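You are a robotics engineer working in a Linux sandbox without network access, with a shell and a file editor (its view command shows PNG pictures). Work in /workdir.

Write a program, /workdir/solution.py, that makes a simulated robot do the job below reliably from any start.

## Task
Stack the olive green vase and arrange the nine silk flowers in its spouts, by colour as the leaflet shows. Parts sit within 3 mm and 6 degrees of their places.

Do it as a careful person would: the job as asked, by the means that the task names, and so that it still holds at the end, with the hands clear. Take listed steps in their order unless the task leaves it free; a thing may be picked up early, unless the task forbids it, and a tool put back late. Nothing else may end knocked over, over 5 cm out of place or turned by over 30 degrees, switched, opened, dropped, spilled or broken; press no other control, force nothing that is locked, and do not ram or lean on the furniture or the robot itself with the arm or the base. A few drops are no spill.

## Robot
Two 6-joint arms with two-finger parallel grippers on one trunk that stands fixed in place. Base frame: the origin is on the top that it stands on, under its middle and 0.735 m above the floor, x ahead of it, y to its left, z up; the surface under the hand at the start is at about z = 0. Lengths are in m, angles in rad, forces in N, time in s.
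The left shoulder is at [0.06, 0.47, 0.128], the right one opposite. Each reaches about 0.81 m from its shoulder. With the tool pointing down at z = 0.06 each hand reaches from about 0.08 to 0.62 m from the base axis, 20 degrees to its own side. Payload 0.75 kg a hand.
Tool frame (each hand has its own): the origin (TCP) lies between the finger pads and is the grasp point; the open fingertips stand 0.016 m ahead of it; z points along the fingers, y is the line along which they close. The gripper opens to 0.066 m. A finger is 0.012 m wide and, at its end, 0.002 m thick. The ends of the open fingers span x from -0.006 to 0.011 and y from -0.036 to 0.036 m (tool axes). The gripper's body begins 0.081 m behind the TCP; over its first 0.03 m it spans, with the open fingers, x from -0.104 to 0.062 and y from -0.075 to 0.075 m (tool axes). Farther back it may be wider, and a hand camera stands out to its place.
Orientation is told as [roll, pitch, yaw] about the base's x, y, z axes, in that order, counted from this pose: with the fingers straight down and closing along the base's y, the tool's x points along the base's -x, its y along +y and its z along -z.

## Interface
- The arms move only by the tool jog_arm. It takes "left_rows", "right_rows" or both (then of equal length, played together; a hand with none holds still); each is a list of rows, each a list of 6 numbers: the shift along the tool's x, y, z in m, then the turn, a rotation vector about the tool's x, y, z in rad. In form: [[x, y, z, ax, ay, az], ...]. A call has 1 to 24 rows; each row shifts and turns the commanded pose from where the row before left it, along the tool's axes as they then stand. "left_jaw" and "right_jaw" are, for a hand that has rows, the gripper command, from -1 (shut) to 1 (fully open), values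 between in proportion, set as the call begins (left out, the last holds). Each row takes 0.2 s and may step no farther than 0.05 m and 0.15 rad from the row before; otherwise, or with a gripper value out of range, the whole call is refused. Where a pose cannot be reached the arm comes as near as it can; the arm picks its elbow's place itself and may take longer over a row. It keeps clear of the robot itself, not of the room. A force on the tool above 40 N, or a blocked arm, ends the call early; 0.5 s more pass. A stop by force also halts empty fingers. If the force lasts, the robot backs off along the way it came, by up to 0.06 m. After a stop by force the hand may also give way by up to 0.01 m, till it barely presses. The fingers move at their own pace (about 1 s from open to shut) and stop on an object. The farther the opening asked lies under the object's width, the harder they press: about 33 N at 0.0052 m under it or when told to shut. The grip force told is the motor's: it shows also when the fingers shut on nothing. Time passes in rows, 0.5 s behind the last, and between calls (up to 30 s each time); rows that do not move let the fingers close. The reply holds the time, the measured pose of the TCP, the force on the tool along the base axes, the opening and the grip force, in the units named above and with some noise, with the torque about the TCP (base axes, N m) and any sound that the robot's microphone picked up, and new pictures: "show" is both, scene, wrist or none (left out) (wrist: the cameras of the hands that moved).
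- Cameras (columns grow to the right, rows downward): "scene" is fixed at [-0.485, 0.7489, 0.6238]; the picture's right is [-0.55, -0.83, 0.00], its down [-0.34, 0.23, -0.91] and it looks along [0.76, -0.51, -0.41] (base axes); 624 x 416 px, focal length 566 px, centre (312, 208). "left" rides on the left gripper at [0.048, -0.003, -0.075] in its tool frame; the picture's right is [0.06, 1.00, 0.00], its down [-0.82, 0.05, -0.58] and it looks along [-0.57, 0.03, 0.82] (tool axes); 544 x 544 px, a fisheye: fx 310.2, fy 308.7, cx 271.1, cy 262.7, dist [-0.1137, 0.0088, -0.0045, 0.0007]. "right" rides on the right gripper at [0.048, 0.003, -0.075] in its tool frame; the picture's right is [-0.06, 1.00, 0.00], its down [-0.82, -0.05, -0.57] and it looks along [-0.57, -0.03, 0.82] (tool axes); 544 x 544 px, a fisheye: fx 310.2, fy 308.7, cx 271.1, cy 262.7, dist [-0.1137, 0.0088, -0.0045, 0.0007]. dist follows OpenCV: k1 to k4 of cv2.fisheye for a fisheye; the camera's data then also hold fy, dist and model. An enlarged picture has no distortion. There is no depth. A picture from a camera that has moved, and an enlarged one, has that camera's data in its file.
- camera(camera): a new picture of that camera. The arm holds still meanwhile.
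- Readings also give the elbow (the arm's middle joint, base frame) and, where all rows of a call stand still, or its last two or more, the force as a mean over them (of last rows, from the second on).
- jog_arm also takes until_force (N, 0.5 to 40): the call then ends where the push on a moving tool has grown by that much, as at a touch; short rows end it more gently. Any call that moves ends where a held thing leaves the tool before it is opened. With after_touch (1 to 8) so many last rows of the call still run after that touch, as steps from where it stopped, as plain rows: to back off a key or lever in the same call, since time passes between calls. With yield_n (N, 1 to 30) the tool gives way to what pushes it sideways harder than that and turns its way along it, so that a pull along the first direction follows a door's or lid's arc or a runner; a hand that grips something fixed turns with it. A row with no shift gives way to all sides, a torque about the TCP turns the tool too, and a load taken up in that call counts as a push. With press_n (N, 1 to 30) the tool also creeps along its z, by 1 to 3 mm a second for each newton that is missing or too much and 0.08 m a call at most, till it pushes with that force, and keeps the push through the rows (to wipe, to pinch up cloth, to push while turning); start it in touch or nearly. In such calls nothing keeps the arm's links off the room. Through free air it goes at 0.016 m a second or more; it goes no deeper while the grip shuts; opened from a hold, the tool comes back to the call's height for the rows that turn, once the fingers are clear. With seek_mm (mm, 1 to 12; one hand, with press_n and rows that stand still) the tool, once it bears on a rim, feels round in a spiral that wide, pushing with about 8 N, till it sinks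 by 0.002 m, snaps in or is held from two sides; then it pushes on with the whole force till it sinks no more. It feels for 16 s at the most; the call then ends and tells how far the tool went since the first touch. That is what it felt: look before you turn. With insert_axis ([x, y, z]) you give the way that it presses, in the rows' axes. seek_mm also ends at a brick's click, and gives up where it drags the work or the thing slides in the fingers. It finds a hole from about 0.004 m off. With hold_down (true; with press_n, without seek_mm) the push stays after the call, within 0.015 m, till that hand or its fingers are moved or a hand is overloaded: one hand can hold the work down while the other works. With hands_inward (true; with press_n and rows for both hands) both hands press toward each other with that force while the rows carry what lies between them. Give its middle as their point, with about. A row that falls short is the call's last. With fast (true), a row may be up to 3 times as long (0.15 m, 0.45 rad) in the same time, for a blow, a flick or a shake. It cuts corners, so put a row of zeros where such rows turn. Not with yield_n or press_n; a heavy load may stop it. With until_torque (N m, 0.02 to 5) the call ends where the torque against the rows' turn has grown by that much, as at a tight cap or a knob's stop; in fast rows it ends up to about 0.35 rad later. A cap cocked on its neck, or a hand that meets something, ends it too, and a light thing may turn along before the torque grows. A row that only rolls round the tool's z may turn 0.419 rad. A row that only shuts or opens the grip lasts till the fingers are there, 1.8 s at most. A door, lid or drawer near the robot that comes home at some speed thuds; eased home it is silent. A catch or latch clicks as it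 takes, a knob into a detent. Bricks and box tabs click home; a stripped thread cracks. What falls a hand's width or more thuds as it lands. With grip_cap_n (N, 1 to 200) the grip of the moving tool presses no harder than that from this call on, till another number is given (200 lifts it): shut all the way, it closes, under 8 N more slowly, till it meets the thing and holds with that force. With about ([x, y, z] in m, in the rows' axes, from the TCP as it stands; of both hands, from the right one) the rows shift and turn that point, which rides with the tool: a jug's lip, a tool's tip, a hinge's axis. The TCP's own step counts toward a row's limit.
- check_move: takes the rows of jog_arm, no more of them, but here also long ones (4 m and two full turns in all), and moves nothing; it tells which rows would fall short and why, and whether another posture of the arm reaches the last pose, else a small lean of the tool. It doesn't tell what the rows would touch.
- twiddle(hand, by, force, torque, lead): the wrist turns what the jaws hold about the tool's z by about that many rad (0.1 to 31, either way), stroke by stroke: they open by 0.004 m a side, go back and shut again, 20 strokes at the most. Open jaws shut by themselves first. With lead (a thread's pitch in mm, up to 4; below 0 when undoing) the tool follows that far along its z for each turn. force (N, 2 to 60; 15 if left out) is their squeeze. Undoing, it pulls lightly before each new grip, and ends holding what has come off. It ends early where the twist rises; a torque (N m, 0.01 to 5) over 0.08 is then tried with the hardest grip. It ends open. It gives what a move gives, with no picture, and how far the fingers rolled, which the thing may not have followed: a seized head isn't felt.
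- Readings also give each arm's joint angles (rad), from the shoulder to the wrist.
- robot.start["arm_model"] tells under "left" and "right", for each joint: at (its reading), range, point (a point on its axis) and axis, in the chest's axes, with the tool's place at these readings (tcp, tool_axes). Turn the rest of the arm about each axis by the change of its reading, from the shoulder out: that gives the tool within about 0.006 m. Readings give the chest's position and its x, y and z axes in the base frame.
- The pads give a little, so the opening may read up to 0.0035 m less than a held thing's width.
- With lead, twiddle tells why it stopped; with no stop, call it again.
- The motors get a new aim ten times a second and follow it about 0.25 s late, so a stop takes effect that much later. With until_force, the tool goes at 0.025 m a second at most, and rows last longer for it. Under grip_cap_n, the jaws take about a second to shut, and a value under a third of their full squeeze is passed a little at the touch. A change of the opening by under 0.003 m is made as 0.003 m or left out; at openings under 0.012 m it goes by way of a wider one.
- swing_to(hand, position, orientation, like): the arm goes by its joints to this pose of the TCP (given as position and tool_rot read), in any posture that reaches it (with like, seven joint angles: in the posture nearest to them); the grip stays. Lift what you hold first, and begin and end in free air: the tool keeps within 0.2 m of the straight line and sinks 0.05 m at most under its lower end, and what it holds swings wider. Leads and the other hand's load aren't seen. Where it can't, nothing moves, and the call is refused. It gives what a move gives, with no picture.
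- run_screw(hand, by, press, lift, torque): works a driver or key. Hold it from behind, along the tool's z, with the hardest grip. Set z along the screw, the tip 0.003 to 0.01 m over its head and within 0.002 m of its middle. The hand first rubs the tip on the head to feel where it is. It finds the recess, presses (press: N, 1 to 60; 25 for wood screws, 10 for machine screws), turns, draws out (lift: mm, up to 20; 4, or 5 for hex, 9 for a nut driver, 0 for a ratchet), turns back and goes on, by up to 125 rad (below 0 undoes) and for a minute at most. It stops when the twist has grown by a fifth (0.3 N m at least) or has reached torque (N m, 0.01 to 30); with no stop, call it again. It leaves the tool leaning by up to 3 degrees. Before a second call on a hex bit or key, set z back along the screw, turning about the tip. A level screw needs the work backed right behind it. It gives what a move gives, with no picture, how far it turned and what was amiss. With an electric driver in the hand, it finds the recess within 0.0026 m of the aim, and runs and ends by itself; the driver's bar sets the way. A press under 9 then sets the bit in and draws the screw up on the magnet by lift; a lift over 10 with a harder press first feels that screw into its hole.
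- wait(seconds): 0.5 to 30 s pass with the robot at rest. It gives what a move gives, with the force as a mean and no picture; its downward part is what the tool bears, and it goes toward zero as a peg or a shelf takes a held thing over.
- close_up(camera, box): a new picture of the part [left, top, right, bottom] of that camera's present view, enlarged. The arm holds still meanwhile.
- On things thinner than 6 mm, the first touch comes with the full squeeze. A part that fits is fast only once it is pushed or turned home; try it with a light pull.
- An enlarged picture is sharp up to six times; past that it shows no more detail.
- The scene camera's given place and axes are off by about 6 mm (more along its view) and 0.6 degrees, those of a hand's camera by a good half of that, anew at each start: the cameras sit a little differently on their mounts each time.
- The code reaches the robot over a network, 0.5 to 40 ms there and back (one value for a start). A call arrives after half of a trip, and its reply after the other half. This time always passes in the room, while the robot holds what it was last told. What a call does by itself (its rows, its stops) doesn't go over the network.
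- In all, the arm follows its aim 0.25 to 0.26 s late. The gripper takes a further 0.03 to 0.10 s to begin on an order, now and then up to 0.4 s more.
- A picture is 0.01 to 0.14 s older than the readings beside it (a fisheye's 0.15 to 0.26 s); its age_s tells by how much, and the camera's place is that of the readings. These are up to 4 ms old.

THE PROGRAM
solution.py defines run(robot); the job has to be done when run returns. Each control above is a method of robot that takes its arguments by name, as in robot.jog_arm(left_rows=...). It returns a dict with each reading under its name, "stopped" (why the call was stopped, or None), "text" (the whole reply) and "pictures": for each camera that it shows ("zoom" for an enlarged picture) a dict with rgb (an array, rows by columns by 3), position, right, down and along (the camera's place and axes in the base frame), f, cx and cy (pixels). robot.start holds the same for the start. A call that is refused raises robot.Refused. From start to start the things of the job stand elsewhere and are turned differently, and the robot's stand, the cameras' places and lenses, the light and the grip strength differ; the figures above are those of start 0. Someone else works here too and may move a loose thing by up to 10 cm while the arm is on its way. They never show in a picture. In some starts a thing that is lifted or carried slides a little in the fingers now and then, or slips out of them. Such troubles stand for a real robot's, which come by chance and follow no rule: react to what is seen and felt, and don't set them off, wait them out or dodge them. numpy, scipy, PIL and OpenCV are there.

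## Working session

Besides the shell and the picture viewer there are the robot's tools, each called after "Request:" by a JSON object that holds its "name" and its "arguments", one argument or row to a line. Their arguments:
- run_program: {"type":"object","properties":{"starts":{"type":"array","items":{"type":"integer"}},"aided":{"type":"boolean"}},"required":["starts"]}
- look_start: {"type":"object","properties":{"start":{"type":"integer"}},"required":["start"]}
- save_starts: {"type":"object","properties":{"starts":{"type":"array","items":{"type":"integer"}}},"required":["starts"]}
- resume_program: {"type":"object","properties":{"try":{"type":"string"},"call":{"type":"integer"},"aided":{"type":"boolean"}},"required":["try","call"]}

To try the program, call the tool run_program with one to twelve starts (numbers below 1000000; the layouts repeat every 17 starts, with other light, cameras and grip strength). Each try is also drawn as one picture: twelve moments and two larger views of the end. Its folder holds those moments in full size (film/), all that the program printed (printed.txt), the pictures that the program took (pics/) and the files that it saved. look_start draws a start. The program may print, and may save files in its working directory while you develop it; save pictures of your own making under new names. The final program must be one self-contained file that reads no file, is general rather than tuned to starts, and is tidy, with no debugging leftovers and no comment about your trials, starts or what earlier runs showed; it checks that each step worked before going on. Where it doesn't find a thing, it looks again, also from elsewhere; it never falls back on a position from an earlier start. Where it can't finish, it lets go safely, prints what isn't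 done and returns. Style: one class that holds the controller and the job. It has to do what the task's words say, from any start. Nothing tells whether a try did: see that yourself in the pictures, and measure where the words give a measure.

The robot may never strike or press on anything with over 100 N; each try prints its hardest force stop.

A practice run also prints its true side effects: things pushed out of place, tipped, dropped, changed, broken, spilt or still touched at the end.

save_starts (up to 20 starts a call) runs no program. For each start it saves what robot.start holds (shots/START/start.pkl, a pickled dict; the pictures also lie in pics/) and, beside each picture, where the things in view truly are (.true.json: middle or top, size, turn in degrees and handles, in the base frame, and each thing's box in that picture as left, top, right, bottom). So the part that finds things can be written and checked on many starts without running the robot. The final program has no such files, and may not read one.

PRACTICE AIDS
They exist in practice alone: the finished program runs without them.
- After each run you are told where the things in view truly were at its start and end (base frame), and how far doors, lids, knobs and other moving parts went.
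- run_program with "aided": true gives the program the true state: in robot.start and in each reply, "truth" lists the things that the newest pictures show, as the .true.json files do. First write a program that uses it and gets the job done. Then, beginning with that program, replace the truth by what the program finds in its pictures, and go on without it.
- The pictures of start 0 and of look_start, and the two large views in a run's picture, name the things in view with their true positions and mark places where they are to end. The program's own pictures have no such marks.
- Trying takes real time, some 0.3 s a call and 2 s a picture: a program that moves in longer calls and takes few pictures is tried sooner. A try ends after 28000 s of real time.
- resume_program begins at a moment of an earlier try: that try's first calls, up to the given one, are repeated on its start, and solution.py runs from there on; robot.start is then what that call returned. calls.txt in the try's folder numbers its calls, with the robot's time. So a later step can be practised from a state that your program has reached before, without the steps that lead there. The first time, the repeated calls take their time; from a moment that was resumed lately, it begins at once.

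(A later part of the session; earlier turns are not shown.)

```bash
cd /workdir && ls -la . src dev && wc -l src/*.py
```

```text
.:
total 124
drwxr-xr-x  9 agent agent  4096 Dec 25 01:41 .
drwxr-xr-x 22 root  root   4096 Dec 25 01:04 ..
drwxr-xr-x  2 agent agent  4096 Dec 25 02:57 __pycache__
drwxr-xr-x  2 agent agent  4096 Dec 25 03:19 dev
-rwxr-xr-x  1 agent agent   222 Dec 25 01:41 mk.sh
-rw-r--r--  1 agent agent   546 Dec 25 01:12 mont.py
drwxr-xr-x  2 agent agent  4096 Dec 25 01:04 pics
drwxr-xr-x 30 agent agent  4096 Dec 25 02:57 runs
drwxr-xr-x 19 agent agent  4096 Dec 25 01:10 shots
-rw-r--r--  1 agent agent 75685 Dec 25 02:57 solution.py
drwxr-xr-x  2 agent agent  4096 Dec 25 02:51 src
drwxr-xr-x  3 agent agent  4096 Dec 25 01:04 start0

dev:
total 120
drwxr-xr-x 2 agent agent 4096 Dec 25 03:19 .
drwxr-xr-x 9 agent agent 4096 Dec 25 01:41 ..
-rw-r--r-- 1 agent agent 4109 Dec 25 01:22 base.py
-rw-r--r-- 1 agent agent 6439 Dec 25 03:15 bundle.py
-rw-r--r-- 1 agent agent 2931 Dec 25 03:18 bundle2.py
-rw-r--r-- 1 agent agent  495 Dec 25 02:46 ck.py
-rw-r--r-- 1 agent agent 5272 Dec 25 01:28 dims.py
-rw-r--r-- 1 agent agent 1082 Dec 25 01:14 e1.py
-rw-r--r-- 1 agent agent  896 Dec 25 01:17 e2.py
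-rw-r--r-- 1 agent agent 2060 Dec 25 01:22 e3.py
-rw-r--r-- 1 agent agent  737 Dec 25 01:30 e4.py
-rw-r--r-- 1 agent agent 6195 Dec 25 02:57 hooks.py
-rw-r--r-- 1 agent agent 1309 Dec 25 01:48 off.py
-rw-r--r-- 1 agent agent 1789 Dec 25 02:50 p1.py
-rw-r--r-- 1 agent agent  600 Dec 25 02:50 p2.py
-rw-r--r-- 1 agent agent  723 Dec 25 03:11 p3.py
-rw-r--r-- 1 agent agent 1425 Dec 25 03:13 p4.py
-rw-r--r-- 1 agent agent 1184 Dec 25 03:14 p5.py
-rw-r--r-- 1 agent agent 1470 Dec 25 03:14 p6.py
-rw-r--r-- 1 agent agent  399 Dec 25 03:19 p7.py
-rw-r--r-- 1 agent agent 1155 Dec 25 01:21 plot.py
-rw-r--r-- 1 agent agent  328 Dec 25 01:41 t1.py
-rw-r--r-- 1 agent agent  876 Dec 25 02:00 t2.py
-rw-r--r-- 1 agent agent 1689 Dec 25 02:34 t3.py
-rw-r--r-- 1 agent agent  864 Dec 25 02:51 t4.py
-rw-r--r-- 1 agent agent  695 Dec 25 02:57 t5.py

src:
total 92
drwxr-xr-x 2 agent agent  4096 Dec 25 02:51 .
drwxr-xr-x 9 agent agent  4096 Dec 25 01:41 ..
-rw-r--r-- 1 agent agent  1849 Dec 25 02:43 a_geom.py
-rw-r--r-- 1 agent agent  4224 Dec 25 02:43 b_shape.py
-rw-r--r-- 1 agent agent  9641 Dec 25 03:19 c_parts.py
-rw-r--r-- 1 agent agent 14901 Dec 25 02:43 d_vision.py
-rw-r--r-- 1 agent agent 13868 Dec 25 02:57 e_ctrl.py
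-rw-r--r-- 1 agent agent 10634 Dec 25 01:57 f_see.py
-rw-r--r-- 1 agent agent  5785 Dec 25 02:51 g_plan.py
-rw-r--r-- 1 agent agent  7894 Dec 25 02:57 h_job.py
   76 src/a_geom.py
   81 src/b_shape.py
  186 src/c_parts.py
  312 src/d_vision.py
  267 src/e_ctrl.py
  195 src/f_see.py
   99 src/g_plan.py
  151 src/h_job.py
 1367 total
```

```bash
cd /workdir && cat src/a_geom.py src/b_shape.py src/c_parts.py
```

```text
from types import SimpleNamespace as Record

import cv2
import numpy as np
from scipy.linalg import block_diag
from scipy.optimize import least_squares, linear_sum_assignment
from scipy.spatial.transform import Rotation

MM = 1e-3
DEG = np.pi / 180
UP = np.array([0.0, 0.0, 1.0])


# ---------------------------------------------------------------- rigid motions

def unit(v):
    v = np.asarray(v, float)
    return v / (np.linalg.norm(v, axis=-1, keepdims=True) + 1e-15)


def length(v):
    return np.linalg.norm(v, axis=-1)


def turn(vector):
    """The rotation matrix of a rotation vector."""
    return cv2.Rodrigues(np.asarray(vector, float))[0]


def turn_vector(matrix):
    return Rotation.from_matrix(matrix).as_rotvec()


def pose(position=(0, 0, 0), axes=np.eye(3)):
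    out = np.eye(4)
    out[:3, :3], out[:3, 3] = axes, position
    return out


def inverse(frame):
    return pose(-frame[:3, :3].T @ frame[:3, 3], frame[:3, :3].T)


def carry(frame, points):
    """Points given in a frame, told in that frame's parent."""
    return np.asarray(points, float) @ frame[:3, :3].T + frame[:3, 3]


def axes_along(z, x_hint):
    z = unit(z)
    x = unit(np.asarray(x_hint, float) - z * np.dot(x_hint, z))
    return np.stack([x, np.cross(z, x), z], axis=1)


def nudge(frame, twist):
    """A frame shifted and turned along its own axes."""
    return frame @ pose(twist[:3], turn(twist[3:]))


def twist_between(start, end):
    step = inverse(start) @ end
    return np.r_[step[:3, 3], turn_vector(step[:3, :3])]


def shifted(frame, shift):
    return pose(frame[:3, 3] + shift, frame[:3, :3])


def lifted(frame, distance):
    """A frame moved along its own z."""
    return frame @ pose(UP * distance)


def spun(frame, degrees):
    """A frame turned about its own z."""
    return frame @ pose(axes=turn(UP * degrees * DEG))


# ---------------------------------------------------------------- shapes of the parts

def lathe(profile, sides=20):
    """The rings of a round convex body from (height, radius) pairs in mm."""
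    angle = np.arange(sides) * 2 * np.pi / sides
    return np.array([np.c_[r * np.cos(angle), r * np.sin(angle), np.full(sides, z)]
                     for z, r in profile]) * MM


def block(half, low, high, round_by=0.0):
    """The rings of a square block with rounded edges, in mm."""
    signs = np.array([[1, 1], [-1, 1], [-1, -1], [1, -1]], float)
    if not round_by:
        return np.array([np.c_[signs * half, np.full(4, z)] for z in (low, high)]) * MM
    angle = (np.arange(4)[:, None] * 90 + np.array([0, 30, 60, 90])).ravel() * DEG
    corners = np.repeat(signs, 4, axis=0) * (half - round_by)
    rings = []
    for lift in np.array([-80, -55, -28, -0.01, 0.01, 28, 55, 80]) * DEG:
        z = (high - round_by if lift > 0 else low + round_by) + round_by * np.sin(lift)
        reach = round_by * np.cos(lift) * np.c_[np.cos(angle), np.sin(angle)]
        rings.append(np.c_[corners + reach, np.full(16, z)])
    return np.array(rings) * MM


def shape(pieces):
    """A shape from (rings, kind) pieces, each of them convex.

    Kinds: 'green' and 'plain' bodies show outlines and creases, 'smooth' green ones only
    outlines along their length, 'open' ones go on past their first ring and a green 'stem'
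    past its last, 'mute' ones only hide what is behind them; 'mouth' and 'hole' are outlines drawn on a face, green or dark
    inside.
    """
    points, edges, faces, normals, offsets, firsts, kinds, balls = [], [], [], [], [], [], [], []
    point_count = face_count = 0
    for rings, kind in pieces:
        m, n = rings.shape[:2]
        after = np.roll(rings, -1, axis=1)
        walls = np.cross(after[1:] - rings[:-1], rings[1:] - after[:-1]).reshape(-1, 3)
        caps = [np.cross(rings[k], after[k]).sum(0) * sign for k, sign in ((0, -1), (-1, 1))]
        facing = unit(np.vstack([walls, caps]))
        corners = rings.reshape(-1, 3)
        i, j = np.divmod(np.arange(m * n), n)
        below = np.where(i == 0, len(walls), (i - 1) * n + j)
        above = np.where(i == m - 1, len(walls) + 1, i * n + j)
        around = np.c_[i * n + j, i * n + (j + 1) % n, below, above]
        along = np.c_[i * n + j, (i + 1) * n + j, i * n + (j - 1) % n, i * n + j][:-n]
        chosen = {'mute': around[:0], 'smooth': along, 'mouth': around[-n:],
                  'hole': around[-n:], 'open': np.vstack([around[n:], along]),
                  'stem': np.vstack([around[:-n], along])}.get(kind, np.vstack([around, along]))
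        points.append(corners)
        edges.append(chosen[:, :2] + point_count)
        faces.append(chosen[:, 2:] + face_count)
        kinds += [kind] * len(chosen)
        normals.append(facing)
        offsets.append((facing @ corners.T).max(1))
        firsts.append(face_count)
        balls.append(np.r_[corners.mean(0), length(corners - corners.mean(0)).max()])
        point_count, face_count = point_count + len(corners), face_count + len(facing)
    return Record(points=np.vstack(points), edges=np.vstack(edges), faces=np.vstack(faces),
                  kinds=np.array(kinds), normals=np.vstack(normals), offsets=np.hstack(offsets),
                  firsts=np.r_[firsts, face_count], balls=np.array(balls))


def crosses(body, eye, ends):
    """For each end, whether the straight way to it from the eye passes through the body."""
    hit = np.zeros(len(ends), bool)
    way = ends - eye
    span = (way * way).sum(1) + 1e-12
    for k, ball in enumerate(body.balls):
        nearest = np.clip(way @ (ball[:3] - eye) / span, 0, 1)
        near = np.flatnonzero(~hit & (length(eye + nearest[:, None] * way - ball[:3]) < ball[3]))
        if len(near):
            part = slice(body.firsts[k], body.firsts[k + 1])
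            rate = way[near] @ body.normals[part].T
            at = (body.offsets[part] - body.normals[part] @ eye) / np.where(rate == 0, 1e-15, rate)
            enter = np.where(rate < 0, at, 0).max(1)
            leave = np.where(rate >= 0, at, 1).min(1)
            hit[near] = np.maximum(enter, 0) < np.minimum(leave, 1)
    return hit


def spout_frames(reach, height, lean):
    """The four mouths of a part, with z pointing out of each; mm and degrees."""
    outs = [turn(UP * (45 + 90 * k) * DEG)[:, 0] for k in range(4)]
    return [pose((out * reach + UP * height) * MM,
                 axes_along(out * np.sin(lean * DEG) + UP * np.cos(lean * DEG), out))
            for out in outs]


def spout(mouth, size):
    pieces = [([(-size, 8.0), (-10, 6.7)], 'smooth'), ([(-10, 6.7), (-1.2, 8.7)], 'smooth'),
              ([(-1.2, 9.3), (-0.1, 9.3)], 'mute'), ([(-0.1, 7.35), (0, 7.35)], 'mouth')]
    return [(carry(mouth, lathe(profile)), kind) for profile, kind in pieces]


def placed(frame, pieces):
    return [(carry(frame, rings), kind) for rings, kind in pieces]


def beads(start, end, radius, count):
    """A row of balls (x, y, z, radius) that stands in for a thing when clearance is checked."""
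    return np.c_[np.linspace(start, end, count), np.full(count, radius)] * MM


def spout_beads(mouths):
    return np.vstack([beads(m[:3, 3] / MM - 2 * m[:3, 2], m[:3, 3] / MM - 42 * m[:3, 2], 10, 5)
                      for m in mouths])


def part(pieces, balls, holder=None, **facts):
    """A kind of thing; 'standing' is its shape as it is laid out, in its holder if it has one."""
    return Record(pieces=pieces, shape=shape(pieces), balls=np.vstack(balls), holder=holder,
                  standing=shape(pieces + (holder.pieces if holder else [])), **facts)


def balls_at(frame, kind):
    return np.c_[carry(frame, kind.balls[:, :3]), kind.balls[:, 3]]


def grasp_pose(height, lean):
    """The tool's pose in a part's frame, the pads on its axis and the camera on its foot's side."""
    axes = axes_along([np.sin(lean * DEG), 0, -np.cos(lean * DEG)], -UP)
    return pose(UP * height * MM - axes @ PAD, axes)


def fingers(opening, whole=False):
    """Both fingers in the tool's frame: their ends, or the whole of them."""
    root = (-56, -26.6, 22.7, 7.2, 36.8) if whole else (-20, -13.8, 16.05, 3.57, 18.5)
    pieces = []
    for side in (1, -1):
        rings = np.array([[[x1, y1, z], [x0, y1, z], [x0, y0, z], [x1, y0, z]]
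                          for z, x0, x1, y0, y1 in (root, (16, -1.0, 9.4, -0.09, 0.2))]) * MM
        rings[..., 1] = side * (rings[..., 1] + opening / 2)
        pieces.append((rings[:, ::side], 'open'))
    return shape(pieces)


def hand_beads(opening):
    """Balls that cover the fingers, the rail, both camera brackets and the wrist."""
    half = opening / MM / 2
    rows = [beads((0, -62, -92), (0, 62, -92), 27, 6), beads((54, 0, -88), (54, 0, -88), 20, 1),
            beads((-90, 0, -112), (-50, 0, -122), 29, 2), beads((0, 0, -125), (0, 0, -205), 38, 3)]
    for side in (1, -1):
        for z, x0, x1, y, radius, count in ((12, 3.5, 3.5, 1.5, 5.5, 1), (3, -1, 7, 4, 5.5, 2),
                                            (-8, -4, 8, 7, 7, 2), (-22, -7, 9, 11, 10, 2),
                                            (-40, -13, 14, 15, 14, 2), (-60, -14, 16, 17, 17, 2)):
            rows.append(beads((x0, side * (half + y), z), (x1, side * (half + y), z), radius, count))
    return np.vstack(rows)


BOARD_TOP = 10 * MM
HEAD_HEIGHT = 105 * MM
PAD = np.array([3.5, 0, 8]) * MM    # the middle between the fingers' ends, in the tool's frame
BASE_MOUTHS = spout_frames(79.5, 93.5, 36.0)
TIER_MOUTHS = spout_frames(44.65, 90.9, 24.3)
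NECK_MOUTH = pose(UP * 74 * MM)
BASE_SOCKET = pose(UP * 71.7 * MM)
TIER_SOCKET = pose(UP * 71.5 * MM)

FLOWER_HOLDER = part([(block(12.8, 0, 30), 'plain')], [beads((0, 0, 8), (0, 0, 19), 18, 2)])
NECK_HOLDER = part([(block(18.85, 0, 16), 'plain')], [beads((0, 0, 0), (0, 0, 0), 26, 1)])
BASE = part([(block(53.85, 0, 14, 3.2), 'green'), (block(44.95, 13.8, 55.25, 5), 'green'),
             (block(46.1, 24.75, 26.55, 0.85), 'plain'), (block(25.55, 53, 71.7), 'green'),
             (block(17.25, 71.7, 71.75), 'hole')] + sum((spout(m, 55) for m in BASE_MOUTHS), []),
            [beads((x, -33, z), (x, 33, z), 25, 3) for x in (-33, 0, 33) for z in (10, 38)]
            + [beads((0, 0, 45), (0, 0, 45), 36, 1), spout_beads(BASE_MOUTHS)],
            name='vase base', middle=50 * MM, width=70 * MM)
TIER = part([(block(16.6, 0, 15), 'green'), (block(25.45, 14, 51.65, 3.25), 'green'),
             (block(25.95, 22.4, 24.2, 0.85), 'plain'),
             (lathe([(50, 15.5), (71.5, 15.5)], 28), 'green'),
             (lathe([(71.5, 10.4), (71.55, 10.4)], 28), 'hole')]
            + sum((spout(m, 50) for m in TIER_MOUTHS), []),
            [beads((x, -12, z), (x, 12, z), 18, 2) for x in (-12, 12) for z in (17, 40)]
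            + [beads((0, 0, 60), (0, 0, 60), 18, 1), spout_beads(TIER_MOUTHS)],
            name='vase tier', middle=50 * MM, width=35 * MM, depth=14 * MM, around=85 * MM,
            grasps=[grasp_pose(63, lean) for lean in (6, 10)], spins=range(0, 360, 90),
            thickness=31 * MM, opening=42 * MM, approach=55 * MM, lift=30 * MM, play=0.8 * MM)
NECK = part([(lathe([(15.1, 16.27), (27.8, 16.27), (38.6, 7.6)], 28), 'green'),
             (lathe([(0, 9.6), (15.3, 9.6)], 28), 'green')] + spout(NECK_MOUTH, 42),
            [beads((0, 0, 10), (0, 0, 23), 17, 2), spout_beads([NECK_MOUTH])], NECK_HOLDER,
            name='vase neck', middle=35 * MM, width=18 * MM, depth=15.1 * MM, around=55 * MM,
            grasps=[grasp_pose(58, lean) for lean in (8, 14)], spins=range(0, 360, 15),
            thickness=14 * MM, opening=40 * MM, approach=45 * MM, lift=35 * MM, play=0.8 * MM)
FLOWER = part([(lathe([(0, 1.6), (3, 2.88), (70, 2.88)]), 'stem'),
               (lathe([(70, 2.88), (77, 5.8)]), 'smooth'),
               (lathe([(77, 5.9), (92, 15), (104, 22), (113, 17)], 12), 'mute')],
              [beads((0, 0, 3), (0, 0, 78), 5, 9), beads((0, 0, 103), (0, 0, 103), 23, 1)],
              FLOWER_HOLDER, name='flower', middle=60 * MM, width=13 * MM, depth=35 * MM, around=45 * MM,
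              grasps=[grasp_pose(62, lean) for lean in (58, 70)], spins=range(0, 360, 10),
              thickness=5.5 * MM, opening=28 * MM, approach=45 * MM, lift=48 * MM, play=1.8 * MM)
STAND = np.vstack([beads((0, 0, 25), (0, 0, 25), 62, 1), beads((0, 0, 80), (-200, 0, 600), 45, 12)])


# ---------------------------------------------------------------- arm kinematics

def chain_of(start, name):
    """An arm's axes, joint places and tool pose with all six joints at zero."""
    model = start['arm_model'][name]
    real = [k for k, (low, high) in enumerate(model['range']) if high > low]
    chest = pose(start['chest position'], np.array(start['chest axes']).T)
    tool = pose(model['tcp'], Rotation.from_matrix(np.array(model['tool_axes']).T).as_matrix())
    chain = Record(real=real, limits=np.array(model['range'])[real], tool=chest @ tool,
                   axes=unit(np.array(model['axis'])[real] @ chest[:3, :3].T),
                   points=carry(chest, np.array(model['point'])[real]))
    links = link_frames(chain, -np.array(model['at'])[real])
    chain.axes = np.einsum('kij,kj->ki', links[:, :3, :3], chain.axes)
    chain.points = np.array([carry(link, point) for link, point in zip(links, chain.points)])
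    chain.tool = links[5] @ chain.tool
    return chain


def link_frames(chain, angles):
    """How each link is moved from its zero place; angles may be a stack of postures."""
    angles = np.asarray(angles, float)
    out = np.zeros(angles.shape + (4, 4))
    spin = Rotation.from_rotvec((angles[..., None] * chain.axes).reshape(-1, 3)).as_matrix()
    out[..., :3, :3] = spin.reshape(angles.shape + (3, 3))
    out[..., :3, 3] = chain.points - np.einsum('...kij,kj->...ki', out[..., :3, :3], chain.points)
    out[..., 3, 3] = 1
    for k in range(1, 6):
        out[..., k, :, :] = out[..., k - 1, :, :] @ out[..., k, :, :]
    return out


def tool_at(chain, angles):
    return link_frames(chain, angles)[..., 5, :, :] @ chain.tool


def jacobian(chain, angles, point):
    """Rates of a point that rides with the tool, and of the tool's turn, in base axes."""
    links = link_frames(chain, angles)
    axes = np.einsum('kij,kj->ki', links[:, :3, :3], chain.axes)
    places = np.einsum('kij,kj->ki', links[:, :3, :3], chain.points) + links[:, :3, 3]
    return np.vstack([np.cross(axes, point - places).T, axes.T])


def angle_about(axis, start, end):
    start, end = start - axis * (axis @ start), end - axis * (axis @ end)
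    return np.arctan2(axis @ np.cross(start, end), start @ end)


def wrapped(angle):
    return (angle + np.pi) % (2 * np.pi) - np.pi


def solve_arm(chain, tool):
    """The elbow-up posture with a bent-down wrist that gives a tool pose, or None."""
    shoulder, elbow, wrist = chain.points[[1, 2, 4]]
    axes = chain.axes
    move = tool @ inverse(chain.tool)
    target = carry(move, wrist) - shoulder
    upper, fore = elbow - shoulder, wrist - elbow
    cosine = (target @ target - upper @ upper - fore @ fore) / (2 * length(upper) * length(fore))
    if abs(cosine) > 1:
        return None
    bent = wrapped(np.arccos(cosine) - angle_about(axes[2], upper, fore))
    swing = angle_about(axes[0], np.cross(axes[1], UP), target)
    lean = angle_about(axes[1], upper + turn(axes[2] * bent) @ fore,
                       turn(-axes[0] * swing) @ target)
    rest = (turn(axes[0] * swing) @ turn(axes[1] * lean) @ turn(axes[2] * bent)).T @ move[:3, :3]
    last = rest @ axes[5]
    roll = angle_about(axes[3], np.cross(axes[4], axes[3]), last)
    pitch = angle_about(axes[4], axes[5], turn(-axes[3] * roll) @ last)
    rest = (turn(axes[3] * roll) @ turn(axes[4] * pitch)).T @ rest
    return np.array([swing, lean, bent, roll, pitch, angle_about(axes[5], axes[4], rest @ axes[4])])
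```

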